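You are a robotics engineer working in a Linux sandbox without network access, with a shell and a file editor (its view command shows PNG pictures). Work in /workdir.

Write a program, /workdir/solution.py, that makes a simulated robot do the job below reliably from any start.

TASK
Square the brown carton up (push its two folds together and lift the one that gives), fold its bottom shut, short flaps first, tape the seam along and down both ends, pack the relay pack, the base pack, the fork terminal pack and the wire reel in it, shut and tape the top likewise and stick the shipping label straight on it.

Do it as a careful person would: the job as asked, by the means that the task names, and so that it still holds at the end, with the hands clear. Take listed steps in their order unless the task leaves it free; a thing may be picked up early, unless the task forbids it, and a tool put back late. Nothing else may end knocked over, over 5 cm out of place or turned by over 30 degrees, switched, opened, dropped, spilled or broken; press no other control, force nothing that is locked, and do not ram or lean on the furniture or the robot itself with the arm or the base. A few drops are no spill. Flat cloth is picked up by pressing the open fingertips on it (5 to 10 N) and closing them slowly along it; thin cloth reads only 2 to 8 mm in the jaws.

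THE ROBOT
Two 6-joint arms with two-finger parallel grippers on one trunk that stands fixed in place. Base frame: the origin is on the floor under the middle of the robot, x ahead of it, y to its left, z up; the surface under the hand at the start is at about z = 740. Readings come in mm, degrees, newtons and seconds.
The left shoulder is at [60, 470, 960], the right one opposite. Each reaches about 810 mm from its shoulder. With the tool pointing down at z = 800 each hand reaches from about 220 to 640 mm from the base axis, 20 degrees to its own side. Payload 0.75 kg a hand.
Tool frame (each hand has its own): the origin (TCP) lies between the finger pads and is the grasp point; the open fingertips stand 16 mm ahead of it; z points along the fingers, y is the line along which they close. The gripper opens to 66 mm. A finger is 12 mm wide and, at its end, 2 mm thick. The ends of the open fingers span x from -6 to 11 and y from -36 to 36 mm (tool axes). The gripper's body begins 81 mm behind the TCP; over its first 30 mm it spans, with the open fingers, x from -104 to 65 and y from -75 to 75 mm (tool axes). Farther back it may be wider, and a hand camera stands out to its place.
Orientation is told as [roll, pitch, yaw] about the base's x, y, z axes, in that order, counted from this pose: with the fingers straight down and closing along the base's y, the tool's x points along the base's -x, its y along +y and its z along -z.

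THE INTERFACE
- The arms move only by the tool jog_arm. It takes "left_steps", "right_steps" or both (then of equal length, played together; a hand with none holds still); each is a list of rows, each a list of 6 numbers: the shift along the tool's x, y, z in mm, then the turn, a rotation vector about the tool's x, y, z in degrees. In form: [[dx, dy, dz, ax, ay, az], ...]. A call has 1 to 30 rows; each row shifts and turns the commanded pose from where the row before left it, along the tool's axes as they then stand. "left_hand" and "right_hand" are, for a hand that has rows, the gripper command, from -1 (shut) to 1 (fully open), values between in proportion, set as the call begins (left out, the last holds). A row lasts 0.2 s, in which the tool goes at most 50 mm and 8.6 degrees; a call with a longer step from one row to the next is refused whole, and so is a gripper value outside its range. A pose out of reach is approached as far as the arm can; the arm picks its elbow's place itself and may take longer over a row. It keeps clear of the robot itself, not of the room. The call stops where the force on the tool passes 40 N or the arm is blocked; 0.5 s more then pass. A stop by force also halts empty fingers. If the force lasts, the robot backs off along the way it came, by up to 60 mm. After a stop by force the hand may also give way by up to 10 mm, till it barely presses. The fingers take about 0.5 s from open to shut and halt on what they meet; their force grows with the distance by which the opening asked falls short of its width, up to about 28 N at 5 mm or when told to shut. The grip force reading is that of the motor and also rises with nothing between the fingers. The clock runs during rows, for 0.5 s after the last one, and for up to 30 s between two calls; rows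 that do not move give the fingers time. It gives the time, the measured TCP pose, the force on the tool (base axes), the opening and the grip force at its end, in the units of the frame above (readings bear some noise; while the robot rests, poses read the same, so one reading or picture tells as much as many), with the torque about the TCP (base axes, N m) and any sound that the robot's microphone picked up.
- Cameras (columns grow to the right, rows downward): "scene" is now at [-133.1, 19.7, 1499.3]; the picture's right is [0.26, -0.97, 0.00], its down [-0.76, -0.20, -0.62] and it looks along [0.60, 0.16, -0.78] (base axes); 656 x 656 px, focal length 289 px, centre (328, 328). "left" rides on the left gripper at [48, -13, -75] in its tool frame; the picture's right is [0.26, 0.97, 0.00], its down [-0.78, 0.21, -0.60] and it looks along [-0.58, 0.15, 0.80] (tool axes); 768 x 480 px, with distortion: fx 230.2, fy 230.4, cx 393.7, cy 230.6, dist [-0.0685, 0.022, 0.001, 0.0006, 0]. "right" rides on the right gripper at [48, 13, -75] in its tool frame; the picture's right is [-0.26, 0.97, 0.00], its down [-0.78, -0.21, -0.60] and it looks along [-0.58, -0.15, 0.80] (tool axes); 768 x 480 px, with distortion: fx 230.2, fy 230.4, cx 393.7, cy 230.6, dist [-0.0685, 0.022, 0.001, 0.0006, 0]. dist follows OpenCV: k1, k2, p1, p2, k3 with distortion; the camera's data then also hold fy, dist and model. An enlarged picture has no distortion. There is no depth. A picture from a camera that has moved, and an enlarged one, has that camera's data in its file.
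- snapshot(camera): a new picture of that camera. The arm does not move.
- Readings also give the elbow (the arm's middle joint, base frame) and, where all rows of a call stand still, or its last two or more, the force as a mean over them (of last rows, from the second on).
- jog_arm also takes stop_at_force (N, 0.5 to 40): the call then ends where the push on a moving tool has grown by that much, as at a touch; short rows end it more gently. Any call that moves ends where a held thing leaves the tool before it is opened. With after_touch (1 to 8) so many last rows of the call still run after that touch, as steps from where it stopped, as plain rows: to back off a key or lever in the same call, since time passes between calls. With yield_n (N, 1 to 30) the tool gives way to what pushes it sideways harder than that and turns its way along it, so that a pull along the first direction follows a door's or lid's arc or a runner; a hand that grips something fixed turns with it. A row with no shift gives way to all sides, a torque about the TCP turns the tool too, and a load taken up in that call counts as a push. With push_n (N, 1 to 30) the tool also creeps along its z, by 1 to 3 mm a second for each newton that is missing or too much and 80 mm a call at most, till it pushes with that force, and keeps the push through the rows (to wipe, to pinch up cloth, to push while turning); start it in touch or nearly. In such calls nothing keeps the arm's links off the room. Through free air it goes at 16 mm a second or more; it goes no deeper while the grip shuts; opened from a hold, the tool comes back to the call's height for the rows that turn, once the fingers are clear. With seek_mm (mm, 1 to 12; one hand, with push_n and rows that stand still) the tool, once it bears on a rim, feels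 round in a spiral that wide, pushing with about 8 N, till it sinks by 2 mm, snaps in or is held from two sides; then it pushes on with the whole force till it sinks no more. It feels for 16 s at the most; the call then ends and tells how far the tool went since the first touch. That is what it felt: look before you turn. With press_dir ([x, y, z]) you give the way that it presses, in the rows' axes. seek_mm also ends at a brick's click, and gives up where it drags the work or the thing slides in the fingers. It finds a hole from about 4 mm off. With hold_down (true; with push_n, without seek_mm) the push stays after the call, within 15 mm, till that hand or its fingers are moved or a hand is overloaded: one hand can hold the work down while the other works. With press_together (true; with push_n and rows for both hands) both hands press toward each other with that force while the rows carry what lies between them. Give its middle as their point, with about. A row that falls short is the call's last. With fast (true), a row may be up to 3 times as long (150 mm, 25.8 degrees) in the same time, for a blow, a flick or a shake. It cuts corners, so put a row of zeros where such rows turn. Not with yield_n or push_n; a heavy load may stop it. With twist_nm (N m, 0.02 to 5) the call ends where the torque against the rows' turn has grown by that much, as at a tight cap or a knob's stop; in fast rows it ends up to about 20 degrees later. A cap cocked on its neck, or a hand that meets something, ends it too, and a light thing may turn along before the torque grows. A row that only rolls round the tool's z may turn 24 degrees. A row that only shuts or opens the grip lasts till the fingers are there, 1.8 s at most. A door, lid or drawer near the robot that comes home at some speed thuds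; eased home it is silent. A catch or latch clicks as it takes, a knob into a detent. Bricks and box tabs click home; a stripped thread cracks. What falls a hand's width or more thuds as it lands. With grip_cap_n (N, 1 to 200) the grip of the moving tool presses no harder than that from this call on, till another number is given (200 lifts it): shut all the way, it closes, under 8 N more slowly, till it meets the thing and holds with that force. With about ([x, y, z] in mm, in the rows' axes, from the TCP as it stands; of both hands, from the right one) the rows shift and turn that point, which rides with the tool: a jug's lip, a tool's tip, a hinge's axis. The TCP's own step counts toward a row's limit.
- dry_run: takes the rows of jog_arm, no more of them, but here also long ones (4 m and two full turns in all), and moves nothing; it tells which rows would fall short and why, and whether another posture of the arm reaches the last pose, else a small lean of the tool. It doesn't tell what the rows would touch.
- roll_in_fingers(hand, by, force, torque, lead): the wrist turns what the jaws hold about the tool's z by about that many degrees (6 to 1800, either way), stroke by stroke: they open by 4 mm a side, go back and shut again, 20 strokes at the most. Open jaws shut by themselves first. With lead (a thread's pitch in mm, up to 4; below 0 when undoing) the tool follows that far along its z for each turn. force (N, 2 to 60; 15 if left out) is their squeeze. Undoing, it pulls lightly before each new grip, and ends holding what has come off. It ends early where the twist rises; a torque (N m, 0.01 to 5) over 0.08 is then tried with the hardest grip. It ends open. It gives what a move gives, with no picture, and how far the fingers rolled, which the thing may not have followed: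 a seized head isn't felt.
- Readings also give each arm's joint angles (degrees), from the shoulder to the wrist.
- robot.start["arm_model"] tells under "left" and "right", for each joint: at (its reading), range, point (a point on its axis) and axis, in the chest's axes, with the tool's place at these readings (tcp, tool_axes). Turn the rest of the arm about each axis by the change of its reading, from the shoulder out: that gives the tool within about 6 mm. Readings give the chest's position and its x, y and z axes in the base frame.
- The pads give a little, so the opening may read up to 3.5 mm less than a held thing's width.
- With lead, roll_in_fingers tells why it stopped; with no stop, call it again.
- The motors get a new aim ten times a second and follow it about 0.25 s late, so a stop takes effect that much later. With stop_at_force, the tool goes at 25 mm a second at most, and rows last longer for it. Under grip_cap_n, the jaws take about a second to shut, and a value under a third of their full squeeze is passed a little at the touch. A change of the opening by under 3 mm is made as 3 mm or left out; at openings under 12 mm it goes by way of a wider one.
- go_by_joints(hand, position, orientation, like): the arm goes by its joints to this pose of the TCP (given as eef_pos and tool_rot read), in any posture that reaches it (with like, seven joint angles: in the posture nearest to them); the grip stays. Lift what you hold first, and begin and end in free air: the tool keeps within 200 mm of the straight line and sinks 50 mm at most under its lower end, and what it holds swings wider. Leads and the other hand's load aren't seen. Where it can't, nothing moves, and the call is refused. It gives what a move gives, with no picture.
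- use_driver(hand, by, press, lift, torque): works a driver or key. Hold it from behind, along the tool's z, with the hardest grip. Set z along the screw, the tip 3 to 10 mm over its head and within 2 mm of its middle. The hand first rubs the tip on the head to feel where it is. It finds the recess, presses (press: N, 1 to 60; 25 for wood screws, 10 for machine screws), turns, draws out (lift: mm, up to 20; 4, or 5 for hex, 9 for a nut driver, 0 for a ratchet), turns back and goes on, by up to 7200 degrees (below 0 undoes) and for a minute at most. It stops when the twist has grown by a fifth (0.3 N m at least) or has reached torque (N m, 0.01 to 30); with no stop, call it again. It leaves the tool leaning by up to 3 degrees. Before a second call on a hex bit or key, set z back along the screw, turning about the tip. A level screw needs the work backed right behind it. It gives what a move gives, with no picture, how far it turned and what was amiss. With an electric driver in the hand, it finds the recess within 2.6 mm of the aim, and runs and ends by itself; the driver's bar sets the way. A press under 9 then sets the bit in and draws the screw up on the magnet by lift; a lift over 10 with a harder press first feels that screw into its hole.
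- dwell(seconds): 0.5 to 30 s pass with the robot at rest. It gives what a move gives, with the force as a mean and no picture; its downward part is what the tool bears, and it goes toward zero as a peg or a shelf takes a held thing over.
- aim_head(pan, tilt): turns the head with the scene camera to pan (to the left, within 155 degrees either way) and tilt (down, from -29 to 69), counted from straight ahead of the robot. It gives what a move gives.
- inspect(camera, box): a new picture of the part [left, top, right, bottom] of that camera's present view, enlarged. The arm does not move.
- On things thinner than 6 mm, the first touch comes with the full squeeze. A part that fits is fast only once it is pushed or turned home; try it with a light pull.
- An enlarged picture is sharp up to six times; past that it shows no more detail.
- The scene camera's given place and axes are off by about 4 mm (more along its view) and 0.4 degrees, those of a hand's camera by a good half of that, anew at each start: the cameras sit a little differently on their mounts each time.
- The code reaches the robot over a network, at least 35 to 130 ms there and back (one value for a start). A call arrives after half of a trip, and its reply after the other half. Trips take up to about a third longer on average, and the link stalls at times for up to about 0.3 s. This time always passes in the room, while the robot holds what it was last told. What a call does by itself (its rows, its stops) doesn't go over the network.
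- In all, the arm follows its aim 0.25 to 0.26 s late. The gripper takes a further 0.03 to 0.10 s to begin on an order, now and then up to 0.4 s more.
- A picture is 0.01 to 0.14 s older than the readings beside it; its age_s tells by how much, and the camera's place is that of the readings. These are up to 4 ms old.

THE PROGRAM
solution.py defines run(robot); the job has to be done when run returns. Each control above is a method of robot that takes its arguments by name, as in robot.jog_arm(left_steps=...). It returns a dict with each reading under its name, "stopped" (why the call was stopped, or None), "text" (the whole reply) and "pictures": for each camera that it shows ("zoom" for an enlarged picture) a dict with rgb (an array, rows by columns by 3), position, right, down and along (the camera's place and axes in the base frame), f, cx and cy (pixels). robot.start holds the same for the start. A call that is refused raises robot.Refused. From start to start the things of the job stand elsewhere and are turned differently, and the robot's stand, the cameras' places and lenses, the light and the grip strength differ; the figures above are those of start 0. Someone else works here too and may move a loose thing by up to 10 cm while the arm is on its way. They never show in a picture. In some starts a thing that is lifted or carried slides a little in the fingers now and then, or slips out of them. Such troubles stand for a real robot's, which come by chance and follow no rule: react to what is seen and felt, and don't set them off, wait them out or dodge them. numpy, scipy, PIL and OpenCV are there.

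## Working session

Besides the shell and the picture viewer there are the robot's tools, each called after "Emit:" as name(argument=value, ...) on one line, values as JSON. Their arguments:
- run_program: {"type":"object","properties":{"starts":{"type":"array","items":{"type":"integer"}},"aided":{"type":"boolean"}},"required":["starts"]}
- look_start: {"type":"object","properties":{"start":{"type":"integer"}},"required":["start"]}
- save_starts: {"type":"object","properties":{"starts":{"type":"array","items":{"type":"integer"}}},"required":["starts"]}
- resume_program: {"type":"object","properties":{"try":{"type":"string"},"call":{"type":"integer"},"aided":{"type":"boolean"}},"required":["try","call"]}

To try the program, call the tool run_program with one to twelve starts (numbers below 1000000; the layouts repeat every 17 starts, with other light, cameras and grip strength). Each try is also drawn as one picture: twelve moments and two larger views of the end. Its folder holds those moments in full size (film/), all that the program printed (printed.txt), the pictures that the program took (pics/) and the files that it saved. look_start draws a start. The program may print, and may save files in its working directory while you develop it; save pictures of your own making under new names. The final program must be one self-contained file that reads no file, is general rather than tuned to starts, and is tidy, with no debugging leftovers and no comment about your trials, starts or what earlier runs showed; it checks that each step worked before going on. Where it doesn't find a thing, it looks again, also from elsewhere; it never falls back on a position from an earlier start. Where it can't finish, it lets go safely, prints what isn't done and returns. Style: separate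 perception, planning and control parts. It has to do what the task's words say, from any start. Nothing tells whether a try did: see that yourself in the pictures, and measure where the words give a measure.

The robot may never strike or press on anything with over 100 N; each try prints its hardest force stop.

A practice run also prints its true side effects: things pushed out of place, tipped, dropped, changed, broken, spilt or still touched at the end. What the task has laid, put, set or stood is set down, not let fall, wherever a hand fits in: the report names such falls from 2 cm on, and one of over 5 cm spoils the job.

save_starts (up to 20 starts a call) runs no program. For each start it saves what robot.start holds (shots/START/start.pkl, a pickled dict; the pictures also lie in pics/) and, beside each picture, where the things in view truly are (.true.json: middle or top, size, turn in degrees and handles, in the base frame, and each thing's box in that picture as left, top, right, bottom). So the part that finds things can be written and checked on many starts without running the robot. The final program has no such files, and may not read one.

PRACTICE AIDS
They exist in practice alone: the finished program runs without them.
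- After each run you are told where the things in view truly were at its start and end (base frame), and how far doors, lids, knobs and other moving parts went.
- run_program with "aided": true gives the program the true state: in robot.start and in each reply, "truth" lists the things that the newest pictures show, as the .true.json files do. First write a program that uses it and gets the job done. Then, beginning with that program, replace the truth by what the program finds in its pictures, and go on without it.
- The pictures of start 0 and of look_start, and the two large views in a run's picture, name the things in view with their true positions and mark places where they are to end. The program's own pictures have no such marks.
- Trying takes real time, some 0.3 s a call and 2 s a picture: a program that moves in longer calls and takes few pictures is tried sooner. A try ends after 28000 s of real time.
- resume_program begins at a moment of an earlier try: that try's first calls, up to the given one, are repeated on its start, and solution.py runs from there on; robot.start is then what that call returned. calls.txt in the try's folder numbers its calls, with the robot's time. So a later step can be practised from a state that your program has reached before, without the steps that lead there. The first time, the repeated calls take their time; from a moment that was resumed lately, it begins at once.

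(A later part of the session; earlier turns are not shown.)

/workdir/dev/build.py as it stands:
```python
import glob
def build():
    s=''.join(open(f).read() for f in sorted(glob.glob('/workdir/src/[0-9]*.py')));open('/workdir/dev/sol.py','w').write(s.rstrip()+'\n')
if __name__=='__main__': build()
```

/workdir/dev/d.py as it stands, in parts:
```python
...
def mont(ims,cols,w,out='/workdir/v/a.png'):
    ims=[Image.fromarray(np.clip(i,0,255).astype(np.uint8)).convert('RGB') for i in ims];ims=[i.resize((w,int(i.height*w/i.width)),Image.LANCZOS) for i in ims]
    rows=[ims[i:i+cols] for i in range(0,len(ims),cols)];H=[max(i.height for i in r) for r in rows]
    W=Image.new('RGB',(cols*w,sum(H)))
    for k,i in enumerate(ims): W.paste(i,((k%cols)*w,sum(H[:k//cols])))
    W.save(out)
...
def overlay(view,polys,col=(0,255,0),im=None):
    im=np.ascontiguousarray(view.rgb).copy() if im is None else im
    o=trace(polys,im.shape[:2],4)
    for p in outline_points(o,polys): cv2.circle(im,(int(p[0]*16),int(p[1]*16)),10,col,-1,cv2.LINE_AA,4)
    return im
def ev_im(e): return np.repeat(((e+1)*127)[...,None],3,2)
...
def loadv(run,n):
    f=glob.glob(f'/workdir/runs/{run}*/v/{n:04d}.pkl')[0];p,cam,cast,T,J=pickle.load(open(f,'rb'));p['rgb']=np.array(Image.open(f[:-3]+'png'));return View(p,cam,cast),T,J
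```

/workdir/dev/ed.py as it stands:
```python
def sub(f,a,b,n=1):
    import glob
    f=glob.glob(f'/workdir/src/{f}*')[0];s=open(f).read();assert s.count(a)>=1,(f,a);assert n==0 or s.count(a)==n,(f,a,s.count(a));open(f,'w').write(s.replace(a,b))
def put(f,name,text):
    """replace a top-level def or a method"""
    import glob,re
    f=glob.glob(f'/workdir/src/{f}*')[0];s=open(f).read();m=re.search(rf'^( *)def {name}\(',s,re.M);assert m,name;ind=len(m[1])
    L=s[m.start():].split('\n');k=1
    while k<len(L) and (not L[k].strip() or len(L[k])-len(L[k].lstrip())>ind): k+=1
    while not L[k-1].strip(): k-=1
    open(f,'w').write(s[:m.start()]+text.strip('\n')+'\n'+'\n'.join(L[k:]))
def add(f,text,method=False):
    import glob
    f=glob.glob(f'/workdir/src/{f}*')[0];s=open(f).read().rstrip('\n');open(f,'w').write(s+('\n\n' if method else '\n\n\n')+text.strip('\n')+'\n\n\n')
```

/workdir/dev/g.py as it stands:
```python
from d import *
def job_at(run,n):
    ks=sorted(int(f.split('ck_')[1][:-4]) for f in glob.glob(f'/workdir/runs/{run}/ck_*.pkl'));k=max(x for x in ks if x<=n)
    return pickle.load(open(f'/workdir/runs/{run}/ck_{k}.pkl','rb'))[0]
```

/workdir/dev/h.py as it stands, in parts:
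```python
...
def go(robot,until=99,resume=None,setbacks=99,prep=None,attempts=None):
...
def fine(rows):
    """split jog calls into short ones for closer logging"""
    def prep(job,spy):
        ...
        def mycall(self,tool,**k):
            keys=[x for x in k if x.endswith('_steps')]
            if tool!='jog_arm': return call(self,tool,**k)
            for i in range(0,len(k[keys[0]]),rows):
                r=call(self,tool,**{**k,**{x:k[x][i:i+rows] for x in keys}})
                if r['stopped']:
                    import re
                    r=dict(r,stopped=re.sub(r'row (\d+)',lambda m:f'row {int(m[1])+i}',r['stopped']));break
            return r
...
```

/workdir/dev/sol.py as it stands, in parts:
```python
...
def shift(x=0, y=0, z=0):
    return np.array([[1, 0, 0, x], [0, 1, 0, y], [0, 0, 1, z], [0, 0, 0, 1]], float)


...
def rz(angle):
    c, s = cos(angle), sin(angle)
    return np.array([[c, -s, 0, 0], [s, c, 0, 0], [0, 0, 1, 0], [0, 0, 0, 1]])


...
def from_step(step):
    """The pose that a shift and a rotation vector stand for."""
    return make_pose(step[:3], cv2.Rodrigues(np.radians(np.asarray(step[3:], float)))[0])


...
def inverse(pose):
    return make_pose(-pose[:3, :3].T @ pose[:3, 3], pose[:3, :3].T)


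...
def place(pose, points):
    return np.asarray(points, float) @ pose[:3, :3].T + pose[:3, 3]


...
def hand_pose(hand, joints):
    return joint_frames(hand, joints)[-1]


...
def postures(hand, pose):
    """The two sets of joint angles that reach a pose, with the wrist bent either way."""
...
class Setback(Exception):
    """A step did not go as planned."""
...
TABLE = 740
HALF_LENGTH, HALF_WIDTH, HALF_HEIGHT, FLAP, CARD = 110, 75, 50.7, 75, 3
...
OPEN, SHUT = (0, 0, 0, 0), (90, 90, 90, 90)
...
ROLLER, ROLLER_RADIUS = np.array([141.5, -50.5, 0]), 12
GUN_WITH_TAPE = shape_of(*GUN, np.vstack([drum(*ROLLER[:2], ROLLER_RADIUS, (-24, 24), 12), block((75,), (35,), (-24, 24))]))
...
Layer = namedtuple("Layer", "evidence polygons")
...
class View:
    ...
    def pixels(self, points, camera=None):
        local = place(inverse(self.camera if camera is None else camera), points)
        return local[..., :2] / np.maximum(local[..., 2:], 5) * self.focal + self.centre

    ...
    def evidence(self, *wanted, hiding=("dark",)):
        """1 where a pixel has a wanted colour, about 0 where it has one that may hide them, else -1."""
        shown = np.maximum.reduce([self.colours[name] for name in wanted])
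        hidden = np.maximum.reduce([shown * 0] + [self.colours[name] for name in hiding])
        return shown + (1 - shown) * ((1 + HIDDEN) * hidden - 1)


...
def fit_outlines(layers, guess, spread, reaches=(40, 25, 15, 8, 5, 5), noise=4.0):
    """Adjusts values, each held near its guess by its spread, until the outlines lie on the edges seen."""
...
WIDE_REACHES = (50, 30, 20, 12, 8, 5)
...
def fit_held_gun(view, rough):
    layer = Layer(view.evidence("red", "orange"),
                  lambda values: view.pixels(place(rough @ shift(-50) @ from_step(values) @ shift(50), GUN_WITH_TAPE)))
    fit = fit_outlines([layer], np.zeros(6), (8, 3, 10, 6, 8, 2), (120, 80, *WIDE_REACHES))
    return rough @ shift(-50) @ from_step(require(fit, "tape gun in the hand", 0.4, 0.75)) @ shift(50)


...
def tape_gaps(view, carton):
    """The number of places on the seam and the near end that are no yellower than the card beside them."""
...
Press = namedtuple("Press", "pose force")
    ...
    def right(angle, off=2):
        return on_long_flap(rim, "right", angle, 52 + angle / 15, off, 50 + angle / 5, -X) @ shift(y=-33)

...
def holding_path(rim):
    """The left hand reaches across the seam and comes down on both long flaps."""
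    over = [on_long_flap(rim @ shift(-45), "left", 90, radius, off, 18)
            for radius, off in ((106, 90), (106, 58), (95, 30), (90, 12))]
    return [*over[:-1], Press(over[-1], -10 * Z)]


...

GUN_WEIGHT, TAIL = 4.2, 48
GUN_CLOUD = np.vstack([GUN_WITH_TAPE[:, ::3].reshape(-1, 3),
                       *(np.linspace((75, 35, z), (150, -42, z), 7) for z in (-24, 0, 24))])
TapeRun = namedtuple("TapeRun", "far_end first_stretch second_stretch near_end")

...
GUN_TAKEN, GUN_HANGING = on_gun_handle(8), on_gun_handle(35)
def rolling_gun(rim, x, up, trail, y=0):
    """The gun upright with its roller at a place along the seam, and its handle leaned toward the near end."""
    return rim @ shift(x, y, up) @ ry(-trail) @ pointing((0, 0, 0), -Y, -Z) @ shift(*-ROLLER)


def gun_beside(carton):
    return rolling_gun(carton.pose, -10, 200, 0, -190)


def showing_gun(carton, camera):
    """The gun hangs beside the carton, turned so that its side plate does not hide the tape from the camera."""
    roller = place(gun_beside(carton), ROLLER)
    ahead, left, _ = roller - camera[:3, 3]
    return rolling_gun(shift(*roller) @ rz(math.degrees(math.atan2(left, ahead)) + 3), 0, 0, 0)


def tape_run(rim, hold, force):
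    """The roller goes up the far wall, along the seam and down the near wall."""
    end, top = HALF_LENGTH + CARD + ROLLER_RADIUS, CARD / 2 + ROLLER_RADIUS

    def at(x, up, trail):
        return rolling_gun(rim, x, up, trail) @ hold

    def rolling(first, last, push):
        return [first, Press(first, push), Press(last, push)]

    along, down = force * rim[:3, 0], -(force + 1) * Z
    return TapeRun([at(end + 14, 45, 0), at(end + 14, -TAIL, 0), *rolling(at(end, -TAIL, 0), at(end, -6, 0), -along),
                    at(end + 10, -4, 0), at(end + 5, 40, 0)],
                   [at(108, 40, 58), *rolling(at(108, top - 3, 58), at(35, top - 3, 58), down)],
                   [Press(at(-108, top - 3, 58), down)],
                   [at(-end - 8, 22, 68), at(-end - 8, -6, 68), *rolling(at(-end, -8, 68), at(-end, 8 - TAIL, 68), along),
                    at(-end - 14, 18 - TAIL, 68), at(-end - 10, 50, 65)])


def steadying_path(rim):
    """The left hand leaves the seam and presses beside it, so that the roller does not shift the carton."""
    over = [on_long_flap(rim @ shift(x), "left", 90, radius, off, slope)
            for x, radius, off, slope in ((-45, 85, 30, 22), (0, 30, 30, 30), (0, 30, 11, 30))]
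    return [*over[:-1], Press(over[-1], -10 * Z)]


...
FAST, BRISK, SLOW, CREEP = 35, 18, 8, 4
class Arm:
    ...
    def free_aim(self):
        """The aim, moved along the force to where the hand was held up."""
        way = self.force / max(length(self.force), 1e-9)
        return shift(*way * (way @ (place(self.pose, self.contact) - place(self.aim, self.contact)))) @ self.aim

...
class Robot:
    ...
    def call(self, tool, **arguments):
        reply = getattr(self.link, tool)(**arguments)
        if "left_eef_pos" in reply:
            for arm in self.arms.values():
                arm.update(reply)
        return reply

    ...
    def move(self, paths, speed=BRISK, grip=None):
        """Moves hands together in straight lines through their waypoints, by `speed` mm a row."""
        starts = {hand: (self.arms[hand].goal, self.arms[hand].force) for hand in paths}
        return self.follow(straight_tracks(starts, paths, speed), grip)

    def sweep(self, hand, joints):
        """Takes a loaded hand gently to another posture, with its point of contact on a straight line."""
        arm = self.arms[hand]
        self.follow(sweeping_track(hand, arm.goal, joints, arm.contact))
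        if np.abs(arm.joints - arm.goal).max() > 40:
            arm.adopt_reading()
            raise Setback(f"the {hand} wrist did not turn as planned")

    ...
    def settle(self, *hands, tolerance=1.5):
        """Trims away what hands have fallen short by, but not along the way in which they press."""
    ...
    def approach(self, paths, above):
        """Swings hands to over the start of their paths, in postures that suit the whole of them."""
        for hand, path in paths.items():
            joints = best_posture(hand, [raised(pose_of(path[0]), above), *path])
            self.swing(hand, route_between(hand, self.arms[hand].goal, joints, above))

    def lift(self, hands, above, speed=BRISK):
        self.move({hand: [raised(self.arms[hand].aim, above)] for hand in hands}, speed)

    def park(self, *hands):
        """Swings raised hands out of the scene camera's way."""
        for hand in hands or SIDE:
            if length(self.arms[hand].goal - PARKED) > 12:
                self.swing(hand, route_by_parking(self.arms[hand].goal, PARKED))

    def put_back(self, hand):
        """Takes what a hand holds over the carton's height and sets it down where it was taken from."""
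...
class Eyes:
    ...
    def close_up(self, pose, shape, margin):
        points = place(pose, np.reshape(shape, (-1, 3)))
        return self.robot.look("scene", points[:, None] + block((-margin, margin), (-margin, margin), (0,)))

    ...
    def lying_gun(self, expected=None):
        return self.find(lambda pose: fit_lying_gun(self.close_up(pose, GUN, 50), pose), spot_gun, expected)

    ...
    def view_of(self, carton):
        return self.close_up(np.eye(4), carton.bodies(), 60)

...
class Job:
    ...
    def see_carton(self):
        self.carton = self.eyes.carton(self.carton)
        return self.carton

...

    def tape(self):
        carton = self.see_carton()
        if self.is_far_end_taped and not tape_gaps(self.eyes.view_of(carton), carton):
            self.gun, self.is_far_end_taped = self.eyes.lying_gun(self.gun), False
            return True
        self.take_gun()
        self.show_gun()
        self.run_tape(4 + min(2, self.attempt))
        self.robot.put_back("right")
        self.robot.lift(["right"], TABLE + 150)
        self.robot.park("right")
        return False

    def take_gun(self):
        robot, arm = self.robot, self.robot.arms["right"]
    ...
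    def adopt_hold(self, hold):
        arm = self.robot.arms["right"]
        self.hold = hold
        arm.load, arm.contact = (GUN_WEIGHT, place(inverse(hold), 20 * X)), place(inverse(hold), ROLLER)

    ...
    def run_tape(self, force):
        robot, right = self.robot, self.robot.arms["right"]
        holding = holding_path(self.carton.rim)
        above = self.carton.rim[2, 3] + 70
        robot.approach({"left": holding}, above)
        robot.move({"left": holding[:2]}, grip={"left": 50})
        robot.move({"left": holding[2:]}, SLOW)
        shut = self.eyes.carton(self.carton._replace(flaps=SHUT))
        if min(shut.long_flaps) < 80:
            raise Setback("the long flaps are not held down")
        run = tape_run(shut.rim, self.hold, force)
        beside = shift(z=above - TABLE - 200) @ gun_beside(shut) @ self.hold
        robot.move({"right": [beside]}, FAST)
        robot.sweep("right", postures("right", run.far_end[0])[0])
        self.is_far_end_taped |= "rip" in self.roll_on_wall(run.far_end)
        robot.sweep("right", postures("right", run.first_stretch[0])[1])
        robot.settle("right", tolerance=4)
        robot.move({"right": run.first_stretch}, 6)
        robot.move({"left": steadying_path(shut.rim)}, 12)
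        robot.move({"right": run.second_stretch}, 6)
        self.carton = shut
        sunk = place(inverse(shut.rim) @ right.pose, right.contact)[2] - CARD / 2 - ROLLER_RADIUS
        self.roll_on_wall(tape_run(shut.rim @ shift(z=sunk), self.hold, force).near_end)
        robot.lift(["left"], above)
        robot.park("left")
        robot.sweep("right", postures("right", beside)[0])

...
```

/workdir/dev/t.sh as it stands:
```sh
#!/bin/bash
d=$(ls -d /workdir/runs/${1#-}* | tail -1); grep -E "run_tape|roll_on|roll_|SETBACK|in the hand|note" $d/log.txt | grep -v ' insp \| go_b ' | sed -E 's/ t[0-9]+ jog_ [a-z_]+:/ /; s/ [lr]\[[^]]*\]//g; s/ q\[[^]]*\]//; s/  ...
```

View /workdir/v/a.png

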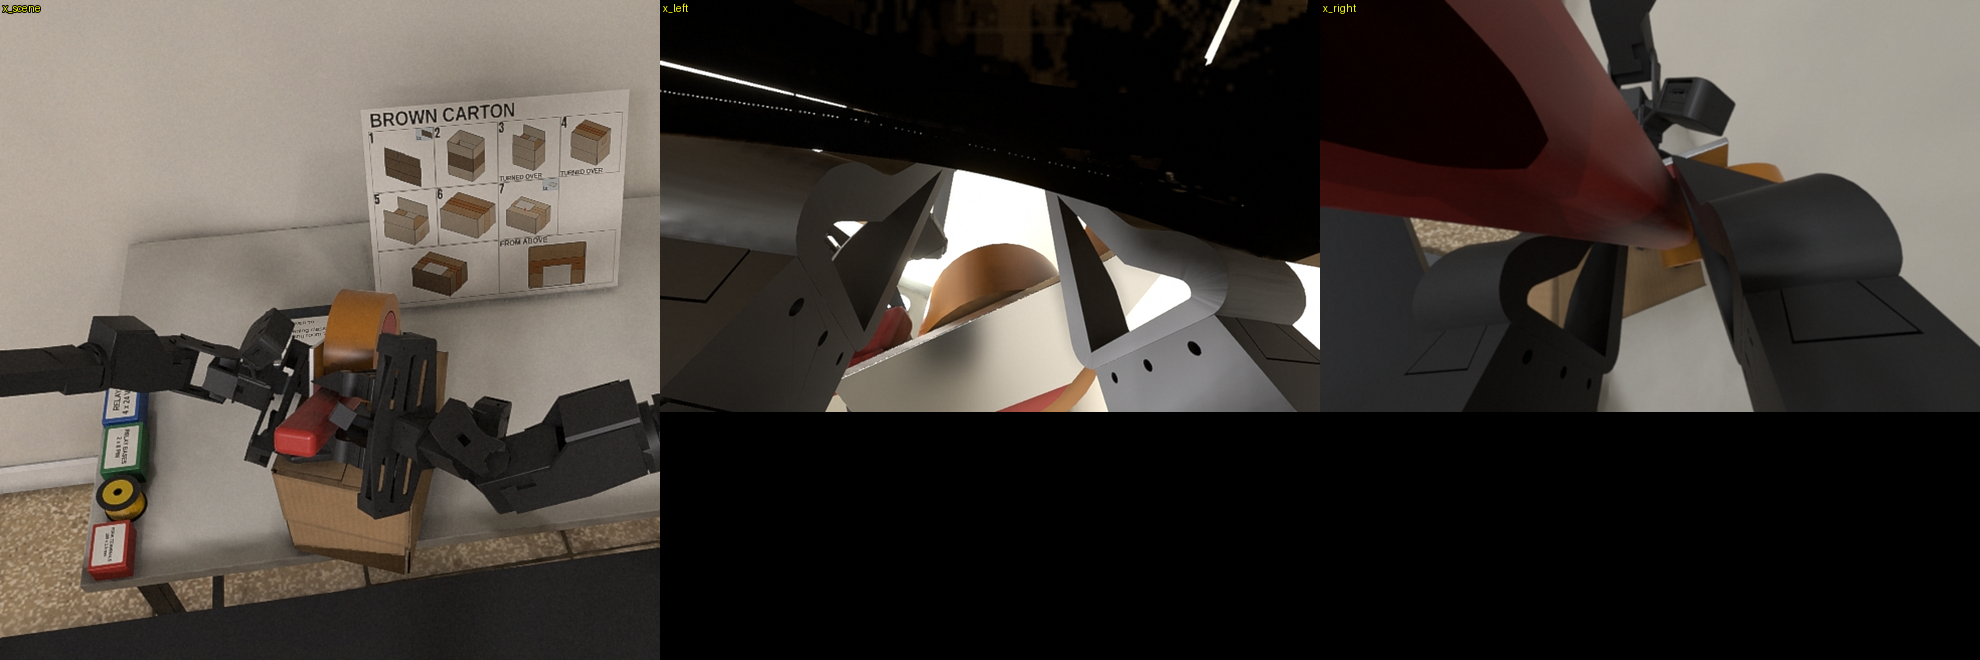

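```bash
cd /workdir
python3 - <<'E'
import sys;sys.path.insert(0,'dev')
from ed import *
sub('46','''TapeRun = namedtuple("TapeRun", "far_end first_stretch second_stretch near_end")''','''Stroke = namedtuple("Stroke", "coming rolling going")''')
sub('46','GUN_WEIGHT, TAIL = 4.2, 48','GUN_WEIGHT, ROLLER_FORCE = 4.2, 3.8')
put('46','tape_run','''def tape_strokes(rim, hold):
    """The roller goes up the far wall, along the seam in two stretches, and down the near wall."""
    end, top = HALF_LENGTH + CARD + ROLLER_RADIUS, CARD / 2 + ROLLER_RADIUS

    def stroke(trail, push, coming, rolling, going):
        coming, rolling, going = ([rolling_gun(rim, x, up, trail) @ hold for x, up in places]
                                  for places in (coming, rolling, going))
        return Stroke(coming, [Press(pose, push) for pose in rolling], going)

    along, down = ROLLER_FORCE * rim[:3, 0], -(ROLLER_FORCE + 1) * Z
    return {"far end": stroke(0, -along, [(end + 14, 45), (end + 14, -46)], [(end - 8, -44), (end - 8, -5)],
                              [(end + 8, -4), (end + 5, 36)]),
            "first stretch": stroke(58, down, [(104, 40)], [(102, top - 6), (62, top - 6)], []),
            "second stretch": stroke(58, down, [], [(62, top - 12), (-112, top - 12)], []),
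            "near end": stroke(68, along, [(-end - 8, 22), (-end - 8, -4)], [(4 - end, -5), (4 - end, -38)],
                               [(-end - 14, -30), (-end - 10, 50)])}
''')
sub('46','((-45, 85, 30, 22), (0, 30, 30, 30), (0, 30, 11, 30))','((-52, 85, 30, 22), (-5, 25, 30, 30), (-5, 25, 11, 30))')
sub('44','rim @ shift(-45), "left", 90','rim @ shift(-52), "left", 90')
sub('44','''(95, 30), (90, 12))]
    return [*over[:-1], Press(over[-1], -10 * Z)]''','''(95, 30), (90, 12))]
    return [*over[:-1], Press(over[-1], -12 * Z)]''')
put('60','tape','''    def tape(self):
        carton = self.see_carton()
        if self.is_far_end_taped and not tape_gaps(self.eyes.view_of(carton), carton):
            self.gun, self.is_far_end_taped = self.eyes.lying_gun(self.gun), False
            return True
        self.take_gun()
        self.show_gun()
        self.hold_flaps_shut()
        self.run_tape()
        self.robot.put_back("right")
        self.robot.lift(["right"], TABLE + 150)
        self.robot.park("right")
        return False
''')
put('60','show_gun','''    def seen_hold(self):
        pose = self.robot.arms["right"].pose
        rough = pose @ inverse(self.hold)
        return inverse(fit_held_gun(self.eyes.close_up(rough, GUN_WITH_TAPE, 45), rough)) @ pose

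    def show_gun(self):
        """The gun turns in the fingers under its own weight, so its hold is measured as it hangs."""
        shown = showing_gun(self.carton, self.robot.mounts["scene"])
        self.robot.sweep("right", postures("right", shown @ self.hold)[0])
        self.adopt_hold(self.seen_hold())

    def correct_roller_sideways(self):
        with contextlib.suppress(Setback):
            stray = place(self.seen_hold() @ inverse(self.hold), ROLLER)[2]
            self.adopt_hold(shift(z=stray) @ self.hold)

    def hold_flaps_shut(self):
        robot, holding = self.robot, holding_path(self.carton.rim)
        robot.approach({"left": holding}, self.carton.rim[2, 3] + 70)
        robot.move({"left": holding[:2]}, grip={"left": 50})
        robot.move({"left": holding[2:]}, SLOW)
        self.carton = self.eyes.carton(self.carton._replace(flaps=SHUT))
        if min(self.carton.long_flaps) < 80:
            raise Setback("the long flaps are not held down")
''')
put('60','run_tape','''    def run_tape(self):
        """Tape is heard to rip off the roll as it is laid, and to snap where the strip ends."""
        robot, rim = self.robot, self.carton.rim
        above = rim[2, 3] + 70
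        beside = shift(z=above - TABLE - 200) @ gun_beside(self.carton) @ self.hold
        strokes = tape_strokes(rim, self.hold)
        robot.move({"right": [beside]}, FAST)
        robot.sweep("right", postures("right", strokes["far end"].coming[0])[0])
        heard = self.roll(strokes["far end"]).split("snap")[-1]
        robot.sweep("right", postures("right", strokes["first stretch"].coming[0])[1])
        self.correct_roller_sideways()
        heard_on_top = self.roll(tape_strokes(rim, self.hold)["first stretch"])
        if "rip" not in heard_on_top:
            raise Setback("no tape was laid on the seam")
        self.is_far_end_taped |= "rip" in heard and "snap" not in heard_on_top
        robot.move({"left": steadying_path(rim)}, 12)
        self.correct_roller_sideways()
        for name in ("second stretch", "near end"):
            self.roll(tape_strokes(rim, self.hold)[name])
        robot.lift(["left"], above)
        robot.park("left")
        robot.sweep("right", postures("right", beside)[0])
''')
put('60','roll_on_wall','''    def roll(self, stroke):
        """The right hand follows as the gun gives in its fingers, and the left one takes up the push on a wall."""
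        robot, (left, right) = self.robot, self.robot.arms.values()
        if stroke.coming:
            robot.move({"right": stroke.coming}, 12)
            robot.settle("right", tolerance=3)
        (start, push), (end, _) = stroke.rolling
        resting, bracing = (Press(left.aim, left.force - share * push * (1, 1, 0)) for share in (0, 1))
        heard = robot.move({"right": [Press(start, push)], "left": [bracing]}, 6)
        given = right.free_aim() @ inverse(right.aim)
        return heard + robot.move({"right": [Press(given @ start, push), Press(given @ end, push), *stroke.going],
                                   "left": [bracing, bracing, resting]}, 6)
''')
E
python3 dev/build.py; sed -i 's/run_tape|roll_on|roll_|/run_tape| roll:|/' dev/t.sh
cat > solution.py <<'E'
import sys;sys.path.insert(0,'/workdir/dev')
import h
def run(robot): h.go(robot,until=8,resume=('095_start104',269),attempts=1,prep=h.fine(4))
E
```

```text
(no output)
```

Emit:
resume_program(try="095_start104", call=269, aided=true)

```text
start 104: the program ran to its end; ended at 706 s after 107 calls; force stops 0; side effects: none; picture: runs/099_start104/film.png
truly, at the start (base frame, mm): brown carton middle [450.0, -225.0, 742.0], turned -90.0 degrees; relay pack middle [348.0, -65.0, 759.0], turned -176.0 degrees; brown carton inside top [405.0, -225.0, 818.0], turned -90.0 degrees; base pack middle [324.0, 39.0, 757.0], turned 8.0 degrees; fork terminal pack middle [480.0, 166.0, 755.0], turned 121.0 degrees; wire reel middle [430.0, 78.0, 758.0], turned 77.0 degrees; shipping label middle [580.0, 10.0, 815.0], turned -90.0 degrees; brown carton left bottom flap middle [365.0, -190.0, 748.0], turned to 0.0 degrees (shut 90.0, open 0.0); brown carton front bottom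 flap middle [361.0, -225.0, 742.0], turned to 0.0 degrees (shut 90.0, open 0.0); brown carton left wall middle [450.0, -190.0, 748.0], turned to 2.0 degrees (shut 90.0, open 0.0); brown carton back bottom flap middle [361.0, -375.0, 751.0], turned to 0.0 degrees (shut 90.0, open 0.0); brown carton back wall middle [450.0, -375.0, 751.0], turned to 178.0 degrees (shut 90.0, open 0.0); label feeder middle [606.0, 10.0, 777.0], turned -90.0 degrees; brown carton left top flap middle [535.0, -190.0, 748.0], turned to 0.0 degrees (shut 90.0, open 0.0); brown carton front top flap middle [539.0, -225.0, 742.0], turned to 0.0 degrees (shut 90.0, open 0.0); brown carton back top flap middle [539.0, -375.0, 751.0], turned to 0.0 degrees (shut 90.0, open 0.0)
truly, at the end (base frame, mm): brown carton middle [332.0, -122.0, 866.0], turned -21.0 degrees; relay pack middle [551.0, 284.0, 759.0], turned -89.0 degrees; brown carton inside top [360.0, -50.0, 911.0], turned -21.0 degrees; base pack middle [463.0, 278.0, 757.0], turned 91.0 degrees; fork terminal pack middle [312.0, 282.0, 755.0], turned 91.0 degrees; wire reel middle [386.0, 276.0, 758.0], turned 77.0 degrees; shipping label middle [580.0, 10.0, 815.0], turned -90.0 degrees; red tape gun middle [486.0, -619.0, 769.0], turned 9.0 degrees
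truly, parts that move: brown carton left bottom flap turns from 90 (shut) to 0 (open) degrees: 0 at the start, 0 to 92 on the way, 92 at the end; brown carton front bottom flap turns from 90 (shut) to 0 (open) degrees: 0 at the start, 0 to 90.4 on the way, 90.4 at the end; brown carton left wall turns from 90 (shut) to 0 (open) degrees: 2 at the start, 2 to 88.1 on the way, 87.9 at the end; brown carton back bottom flap turns from 90 (shut) to 0 (open) degrees: 0 at the start, 0 to 90.3 on the way, 90.3 at the end; brown carton back wall turns from 90 (shut) to 0 (open) degrees: 178 at the start, 91.9 to 178 on the way, 92.1 at the end; brown carton left top flap turns from 90 (shut) to 0 (open) degrees: 0 at the start, 0 to 1.3 on the way, 1.3 at the end; brown carton front top flap turns from 90 (shut) to 0 (open) degrees: 0 at the start, -0.9 to 1.6 on the way, -0.9 at the end; brown carton back top flap turns from 90 (shut) to 0 (open) degrees: 0 at the start, 0 to 0 on the way, 0 at the end
setback 341 no tape was laid on the seam tape:2036 run_tape:2102
GAVE UP taping the bottom no tape was laid on the seam
8:269, end 376 142s
```

```bash
cd /workdir; dev/t.sh - | grep -E "rol|fit|SET" | sed -E 's/ o50//' | head -58
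```

```text
 fit tape gun in the hand [2.3 1.7 0.1 0.2 0.5 0.6] 0.56 0.88
308 2095 o22 rol[-11 -187 70] TRUE[-12 -186 75] d-0 lean-1/-0 C[332 -122 866] y-21
309 2095 o22 rol[-12 -188 70] TRUE[-13 -186 75] d-0 lean-1/-0 C[332 -122 866] y-21
310 2096 o22 rol[45 -118 62] TRUE[42 -116 67] d-1 lean1/0 C[333 -122 866] y-21
311 2096 o22 rol[98 -50 52] TRUE[96 -46 57] d-0 lean0/0 C[333 -122 866] y-21
312 2096 o22 rol[141 2 47] TRUE[137 5 52] d-1 lean-1/-0 C[333 -122 866] y-21
313 2096 o22 rol[141 3 47] TRUE[137 4 52] d-0 lean-1/-0 C[333 -122 866] y-21
314 2116 o22 rol[141 3 10] TRUE[139 5 15] d0 lean-1/-0 C[333 -122 866] y-21
315 2116 o22 rol[143 4 -31] TRUE[140 7 -27] d0 lean-2/-0 C[333 -122 866] y-21
316 2116 o22 rol[141 2 -43] TRUE[136 5 -38] d-1 lean-1/-0 C[333 -122 866] y-21
317 2117 o22 rol[139 0 -43] TRUE[138 3 -39] d0 lean-1/-0 C[333 -122 866] y-21
318 2120 o23 rol[110 1 -45] TRUE[131 5 -47] d6 lean-1/-1 C[330 -121 868] y-21 heard: rip
319 2120 o23 rol[105 2 -44] TRUE[130 4 -47] d7 lean-1/-1 C[330 -121 868] y-21
320 2122 o24 rol[97 0 -39] TRUE[129 3 -42] d10 lean-1/-1 C[330 -121 868] y-21
321 2122 o24 rol[93 1 -19] TRUE[130 2 -22] d11 lean0/-1 C[330 -121 868] y-21 heard: rip
322 2122 o24 rol[99 3 -2] TRUE[130 4 -5] d9 lean0/-0 C[330 -121 867] y-21 heard: rip
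323 2122 o22 rol[133 0 5] TRUE[142 11 3] d3 lean-3/0 C[330 -121 868] y-21
324 2122 o22 rol[132 0 27] TRUE[143 11 24] d3 lean-4/0 C[330 -121 868] y-21
325 2122 o22 rol[132 1 36] TRUE[143 12 34] d3 lean-4/0 C[330 -121 868] y-21
326 2122 o22 rol[129 0 37] TRUE[140 11 34] d3 lean-3/0 C[330 -121 868] y-21
327 2098 o22 rol[126 2 36] TRUE[136 13 35] d3 lean-11/1 C[330 -121 868] y-21
328 2098 o22 rol[121 0 35] TRUE[131 9 38] d2 lean-15/2 C[330 -121 868] y-21
329 2098 o22 rol[117 1 37] TRUE[125 9 40] d3 lean-15/5 C[330 -121 868] y-21
330 2098 o22 rol[111 1 44] TRUE[118 8 48] d3 lean-10/6 C[330 -121 868] y-21
331 2098 o22 rol[108 1 43] TRUE[114 10 47] d3 lean-2/4 C[330 -121 868] y-21
332 2098 o22 rol[108 0 43] TRUE[113 7 47] d3 lean-0/3 C[330 -121 868] y-21
 fit tape gun in the hand [-7.2 -5.6 1.1 0.6 8.8 1.2] 0.42 0.57
334 2116 o22 rol[108 0 43] TRUE[112 9 47] d2 lean-1/4 C[330 -121 868] y-21
335 2117 o22 rol[106 0 42] TRUE[112 8 46] d3 lean-1/3 C[330 -121 868] y-21
336 2120 o22 rol[98 2 11] TRUE[102 9 17] d3 lean-2/2 C[332 -122 866] y-21
337 2120 o22 rol[95 3 4] TRUE[102 11 15] d4 lean-2/3 C[332 -122 866] y-21 heard: rip
338 2120 o22 rol[94 3 4] TRUE[102 11 15] d4 lean-2/3 C[332 -122 866] y-21
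339 2122 o22 rol[83 2 2] TRUE[92 11 14] d5 lean-2/3 C[332 -122 866] y-21 heard: rip
340 2122 o22 rol[60 1 0] TRUE[71 9 15] d6 lean-2/2 C[332 -122 866] y-21 heard: rip
341 2122 o22 rol[60 1 0] TRUE[70 8 15] d6 lean-2/2 C[332 -122 866] y-21
SETBACK no tape was laid on the seam
```

```bash
cd /workdir; python3 - <<'E'
s=open('dev/h.py').read()
s=s.replace('''            for i in range(0,len(k[keys[0]]),rows):
                r=call(self,tool,**{**k,**{x:k[x][i:i+rows] for x in keys}})
''','''            H=''
            for i in range(0,len(k[keys[0]]),rows):
                r=call(self,tool,**{**k,**{x:k[x][i:i+rows] for x in keys}});h=''.join(l+'\\n' for l in r['text'].splitlines() if l.startswith('heard'));r=dict(stopped=r['stopped'],text=H+r['text']);H+=h
''');open('dev/h.py','w').write(s)
import sys;sys.path.insert(0,'dev')
from g import *
ims=[]
view,T,J=loadv('099_start104',333);rough=hand_pose('right',J['right'])@inverse(GUN_HANGING)@shift(2.3,1.7)
ev=view.evidence('red','orange')
ims.append(overlay(view,view.pixels(place(rough,GUN_WITH_TAPE))))
G=shift(-49,-16,-8)
f=lambda v:rough@G@from_step(v)@inverse(G)
fit=fit_outlines([Layer(ev,lambda v:view.pixels(place(f(v),GUN_WITH_TAPE)))],np.zeros(6),(1,1,2,1,4,2),WIDE_REACHES);print(fit,place(inverse(rough)@f(fit.values),ROLLER))
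ims.append(overlay(view,view.pixels(place(f(fit.values),GUN_WITH_TAPE))));ims.append(ev_im(ev))
mont(ims,3,640)
E
```

```text
Fit(values=array([-0.17, -0.73, -0.84,  0.12,  9.14, -2.13]), seen=np.float64(0.3719806763285024), agreement=np.float64(0.463855421686747)) [138.77 -58.27 -31.16]
```

View /workdir/v/a.png

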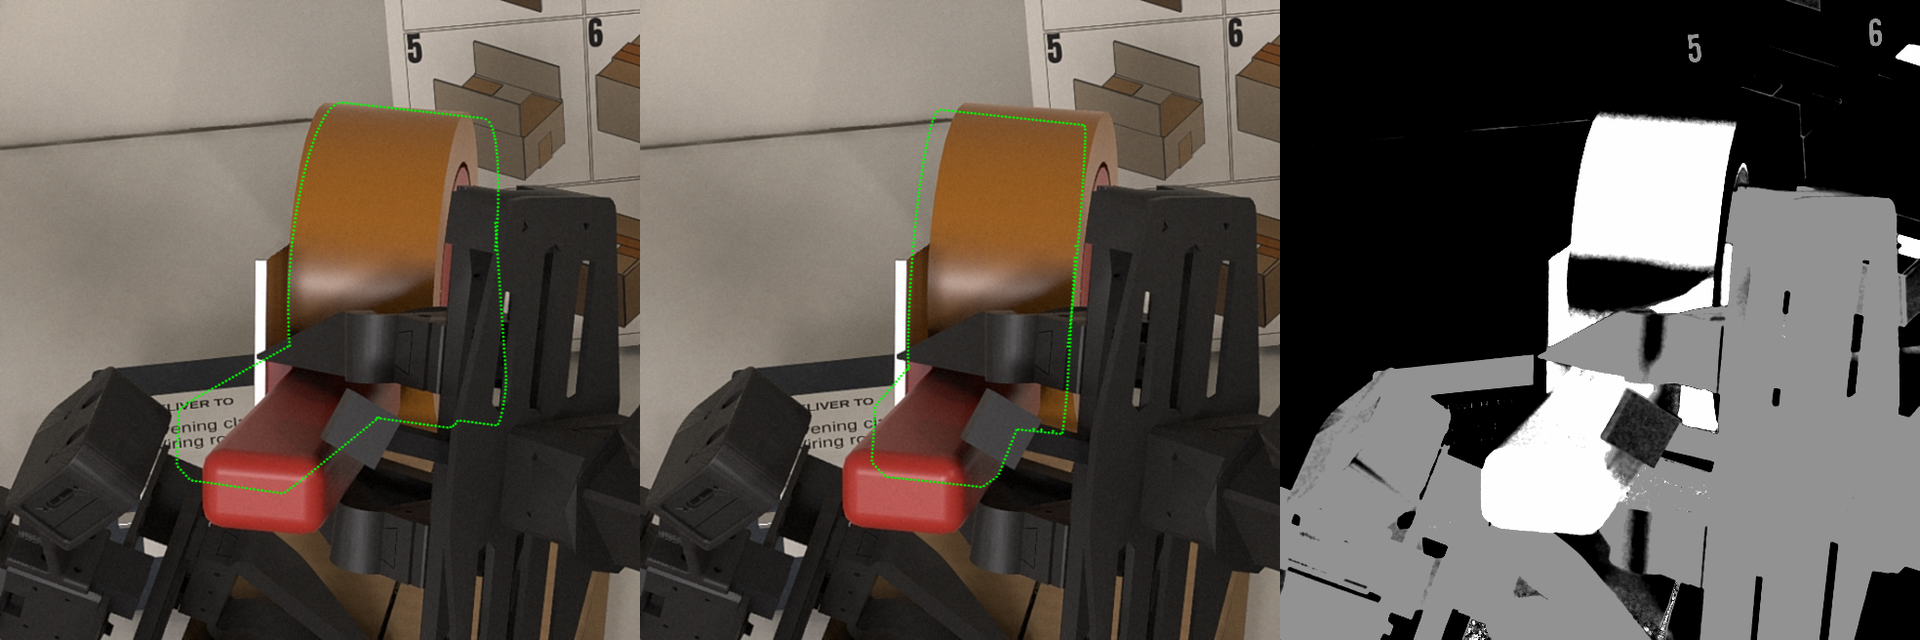

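```bash
cd /workdir; python3 - <<'E'
import sys;sys.path.insert(0,'dev')
from ed import *
put('46','showing_gun','''def showing_gun(roller, camera):
    """The gun upright and edge-on to the camera, so that its side plate does not hide the tape."""
    ahead, left, _ = roller - camera[:3, 3]
    return rolling_gun(shift(*roller) @ rz(math.degrees(math.atan2(left, ahead)) + 3), 0, 0, 0)
''')
put('60','seen_hold','''    def seen_hold(self, roller):
        """The gun turns in the fingers under its weight and when pressed, so it is held up to the camera."""
        robot, arm = self.robot, self.robot.arms["right"]
        robot.sweep("right", postures("right", showing_gun(roller, robot.mounts["scene"]) @ self.hold)[0])
        rough = arm.pose @ inverse(self.hold)
        return inverse(fit_held_gun(self.eyes.close_up(rough, GUN_WITH_TAPE, 45), rough)) @ arm.pose
''')
s=open('src/60_job.py').read();i=s.index('    def show_gun');j=s.index('    def correct_roller');open('src/60_job.py','w').write(s[:i]+s[j:])
sub('60','        self.show_gun()\n','        self.adopt_hold(self.seen_hold(place(gun_beside(carton), ROLLER)))\n')
put('60','correct_roller_sideways','''    def correct_roller_sideways(self, roller):
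        with contextlib.suppress(Setback):
            stray = place(self.seen_hold(roller) @ inverse(self.hold), ROLLER)[2]
            self.adopt_hold(shift(z=stray) @ self.hold)
''')
sub('60','''        robot.sweep("right", postures("right", strokes["first stretch"].coming[0])[1])
        self.correct_roller_sideways()
        heard_on_top = self.roll(tape_strokes(rim, self.hold)["first stretch"])''','''        self.correct_roller_sideways(place(rim, (HALF_LENGTH + 10, 0, 50)))
        strokes = tape_strokes(rim, self.hold)
        robot.sweep("right", postures("right", strokes["first stretch"].coming[0])[1])
        heard_on_top = self.roll(strokes["first stretch"])''')
sub('60','''        self.correct_roller_sideways()
        for name in ("second stretch", "near end"):
            self.roll(tape_strokes(rim, self.hold)[name])
''','''        self.roll(strokes["second stretch"])
        self.roll(strokes["near end"])
''')
sub('46','[(end - 8, -44), (end - 8, -5)]','[(end - 4, -42), (end - 4, -5)]')
sub('46','(end + 14, -46)','(end + 14, -43)')
E
python3 dev/build.py
```

```text
(no output)
```

Emit:
resume_program(try="095_start104", call=269, aided=true)

```text
start 104: the program ran to its end; ended at 756 s after 146 calls; force stops 0; side effects: none; picture: runs/100_start104/film.png
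truly, at the start (base frame, mm): brown carton middle [450.0, -225.0, 742.0], turned -90.0 degrees; relay pack middle [348.0, -65.0, 759.0], turned -176.0 degrees; brown carton inside top [405.0, -225.0, 818.0], turned -90.0 degrees; base pack middle [324.0, 39.0, 757.0], turned 8.0 degrees; fork terminal pack middle [480.0, 166.0, 755.0], turned 121.0 degrees; wire reel middle [430.0, 78.0, 758.0], turned 77.0 degrees; shipping label middle [580.0, 10.0, 815.0], turned -90.0 degrees; brown carton left bottom flap middle [365.0, -190.0, 748.0], turned to 0.0 degrees (shut 90.0, open 0.0); brown carton front bottom flap middle [361.0, -225.0, 742.0], turned to 0.0 degrees (shut 90.0, open 0.0); brown carton left wall middle [450.0, -190.0, 748.0], turned to 2.0 degrees (shut 90.0, open 0.0); brown carton back bottom flap middle [361.0, -375.0, 751.0], turned to 0.0 degrees (shut 90.0, open 0.0); brown carton back wall middle [450.0, -375.0, 751.0], turned to 178.0 degrees (shut 90.0, open 0.0); label feeder middle [606.0, 10.0, 777.0], turned -90.0 degrees; brown carton left top flap middle [535.0, -190.0, 748.0], turned to 0.0 degrees (shut 90.0, open 0.0); brown carton front top flap middle [539.0, -225.0, 742.0], turned to 0.0 degrees (shut 90.0, open 0.0); brown carton back top flap middle [539.0, -375.0, 751.0], turned to 0.0 degrees (shut 90.0, open 0.0)
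truly, at the end (base frame, mm): brown carton middle [335.0, -124.0, 866.0], turned -20.0 degrees; relay pack middle [551.0, 284.0, 759.0], turned -89.0 degrees; brown carton inside top [362.0, -52.0, 911.0], turned -20.0 degrees; base pack middle [463.0, 278.0, 757.0], turned 91.0 degrees; fork terminal pack middle [312.0, 282.0, 755.0], turned 91.0 degrees; wire reel middle [386.0, 276.0, 758.0], turned 77.0 degrees; shipping label middle [580.0, 10.0, 815.0], turned -90.0 degrees; red tape gun middle [492.0, -615.0, 769.0], turned 10.0 degrees
truly, parts that move: brown carton left bottom flap turns from 90 (shut) to 0 (open) degrees: 0 at the start, 0 to 92 on the way, 92 at the end; brown carton front bottom flap turns from 90 (shut) to 0 (open) degrees: 0 at the start, 0 to 90.4 on the way, 90.3 at the end; brown carton left wall turns from 90 (shut) to 0 (open) degrees: 2 at the start, 2 to 88.1 on the way, 87.9 at the end; brown carton back bottom flap turns from 90 (shut) to 0 (open) degrees: 0 at the start, 0 to 90.2 on the way, 90.2 at the end; brown carton back wall turns from 90 (shut) to 0 (open) degrees: 178 at the start, 91.9 to 178 on the way, 92.1 at the end; brown carton left top flap turns from 90 (shut) to 0 (open) degrees: 0 at the start, 0 to 1.3 on the way, 1.3 at the end; brown carton front top flap turns from 90 (shut) to 0 (open) degrees: 0 at the start, -0.6 to 1.6 on the way, 0.7 at the end; brown carton back top flap turns from 90 (shut) to 0 (open) degrees: 0 at the start, 0 to 2.5 on the way, 1.5 at the end
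GAVE UP taping the bottom it did not come out right
8:269, end 415 188s
```

```bash
cd /workdir; dev/t.sh - | grep -E "rol|fit|SET" | sed -E 's/ o50//' | sed -n '1p;12,52p'
```

```text
 fit tape gun in the hand [6.2 1.2 -0. 0.5 0.6 0.7] 0.53 0.88
319 2115 o22 rol[114 1 -43] TRUE[131 4 -44] d5 lean-0/-1 C[330 -121 868] y-21 heard: rip
320 2115 o23 rol[110 1 -43] TRUE[131 6 -45] d6 lean-1/-1 C[330 -121 868] y-21
321 2117 o24 rol[95 1 -34] TRUE[130 6 -38] d10 lean-1/-1 C[330 -121 868] y-21
322 2117 o24 rol[93 1 -13] TRUE[129 5 -17] d10 lean-1/-1 C[329 -121 868] y-21 heard: rip
323 2117 o22 rol[119 2 -6] TRUE[128 14 -9] d3 lean-3/1 C[330 -121 868] y-21 heard: rip
324 2117 o22 rol[131 0 12] TRUE[140 10 11] d3 lean-3/0 C[332 -121 867] y-21
325 2117 o22 rol[131 0 32] TRUE[139 12 31] d3 lean-3/0 C[332 -121 867] y-21
326 2117 o22 rol[129 1 35] TRUE[138 12 33] d3 lean-3/0 C[332 -121 867] y-21
 fit tape gun in the hand [5.9 0.3 -0.6 1.4 2.3 0.1] 0.71 0.91
330 2095 o22 rol[114 9 44] TRUE[121 11 45] d2 lean-10/11 C[332 -121 867] y-21
331 2095 o22 rol[113 6 43] TRUE[120 7 43] d2 lean-15/7 C[332 -121 867] y-21
332 2095 o22 rol[110 4 41] TRUE[117 4 42] d2 lean-16/7 C[332 -121 867] y-21
333 2095 o22 rol[111 2 40] TRUE[115 2 42] d2 lean-14/7 C[332 -121 867] y-21
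334 2095 o22 rol[110 -2 41] TRUE[114 -2 45] d2 lean-8/6 C[332 -121 867] y-21
335 2095 o22 rol[109 -1 42] TRUE[112 -2 47] d2 lean-0/3 C[332 -121 867] y-21
336 2095 o22 rol[109 -2 43] TRUE[112 -2 47] d2 lean-0/3 C[332 -121 867] y-21
337 2111 o22 rol[109 -1 43] TRUE[112 -2 47] d2 lean-0/3 C[332 -121 867] y-21
338 2112 o22 rol[105 -1 40] TRUE[109 -3 44] d2 lean-1/3 C[332 -121 867] y-21
339 2115 o22 rol[98 -2 11] TRUE[102 -4 17] d2 lean-1/2 C[332 -121 866] y-21
340 2115 o22 rol[95 2 4] TRUE[104 -1 16] d5 lean-2/2 C[332 -121 866] y-21 heard: rip
341 2115 o22 rol[94 2 3] TRUE[103 -1 14] d5 lean-2/2 C[332 -121 866] y-21
342 2117 o23 rol[83 -3 -3] TRUE[98 -2 15] d7 lean-1/3 C[332 -121 866] y-21
343 2117 o23 rol[60 -2 -3] TRUE[75 -2 16] d8 lean-1/3 C[332 -121 866] y-21 heard: rip
344 2117 o23 rol[59 -2 -3] TRUE[75 -2 16] d8 lean-1/3 C[332 -121 866] y-21
350 2115 o23 rol[57 -1 -5] TRUE[73 -1 15] d8 lean-1/3 C[332 -122 866] y-21
351 2117 o24 rol[49 -1 -6] TRUE[65 -3 14] d8 lean-1/2 C[332 -122 866] y-21
352 2117 o24 rol[26 -1 -8] TRUE[44 -2 15] d9 lean-1/2 C[332 -122 866] y-21 heard: rip
353 2117 o24 rol[3 -2 -8] TRUE[23 -6 16] d9 lean-1/2 C[332 -122 866] y-21 heard: rip
354 2117 o24 rol[-20 -2 -8] TRUE[-1 -4 16] d9 lean-1/2 C[332 -122 866] y-21 heard: rip
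355 2117 o24 rol[-43 -1 -8] TRUE[-25 -5 14] d9 lean-1/2 C[332 -122 866] y-21 heard: rip
356 2117 o24 rol[-67 -3 -8] TRUE[-48 -8 15] d9 lean-1/2 C[332 -122 866] y-21 heard: rip
357 2117 o24 rol[-90 -4 -8] TRUE[-70 -8 16] d10 lean-1/2 C[332 -122 866] y-21 heard: rip
358 2117 o24 rol[-101 -3 -8] TRUE[-82 -8 16] d9 lean-1/2 C[332 -122 866] y-21 heard: rip
359 2117 o24 rol[-113 -4 -9] TRUE[-93 -8 15] d9 lean-1/2 C[332 -122 866] y-21 heard: rip
360 2117 o24 rol[-113 -4 -9] TRUE[-93 -8 15] d9 lean-1/2 C[332 -122 866] y-21
361 2111 o22 rol[-132 -1 24] TRUE[-126 -4 30] d3 lean-1/4 C[332 -122 866] y-21
362 2111 o22 rol[-132 0 0] TRUE[-127 -4 7] d3 lean-1/3 C[332 -122 866] y-21
363 2111 o22 rol[-133 0 0] TRUE[-128 -1 7] d3 lean-1/4 C[332 -122 866] y-21
364 2112 o22 rol[-132 -1 -3] TRUE[-127 -4 4] d3 lean-1/4 C[332 -122 866] y-21
365 2115 o22 rol[-101 -2 9] TRUE[-98 -4 16] d3 lean-0/1 C[335 -123 866] y-20 heard: rip
366 2115 o22 rol[-99 -2 9] TRUE[-95 -3 16] d3 lean-0/1 C[335 -123 866] y-20
```

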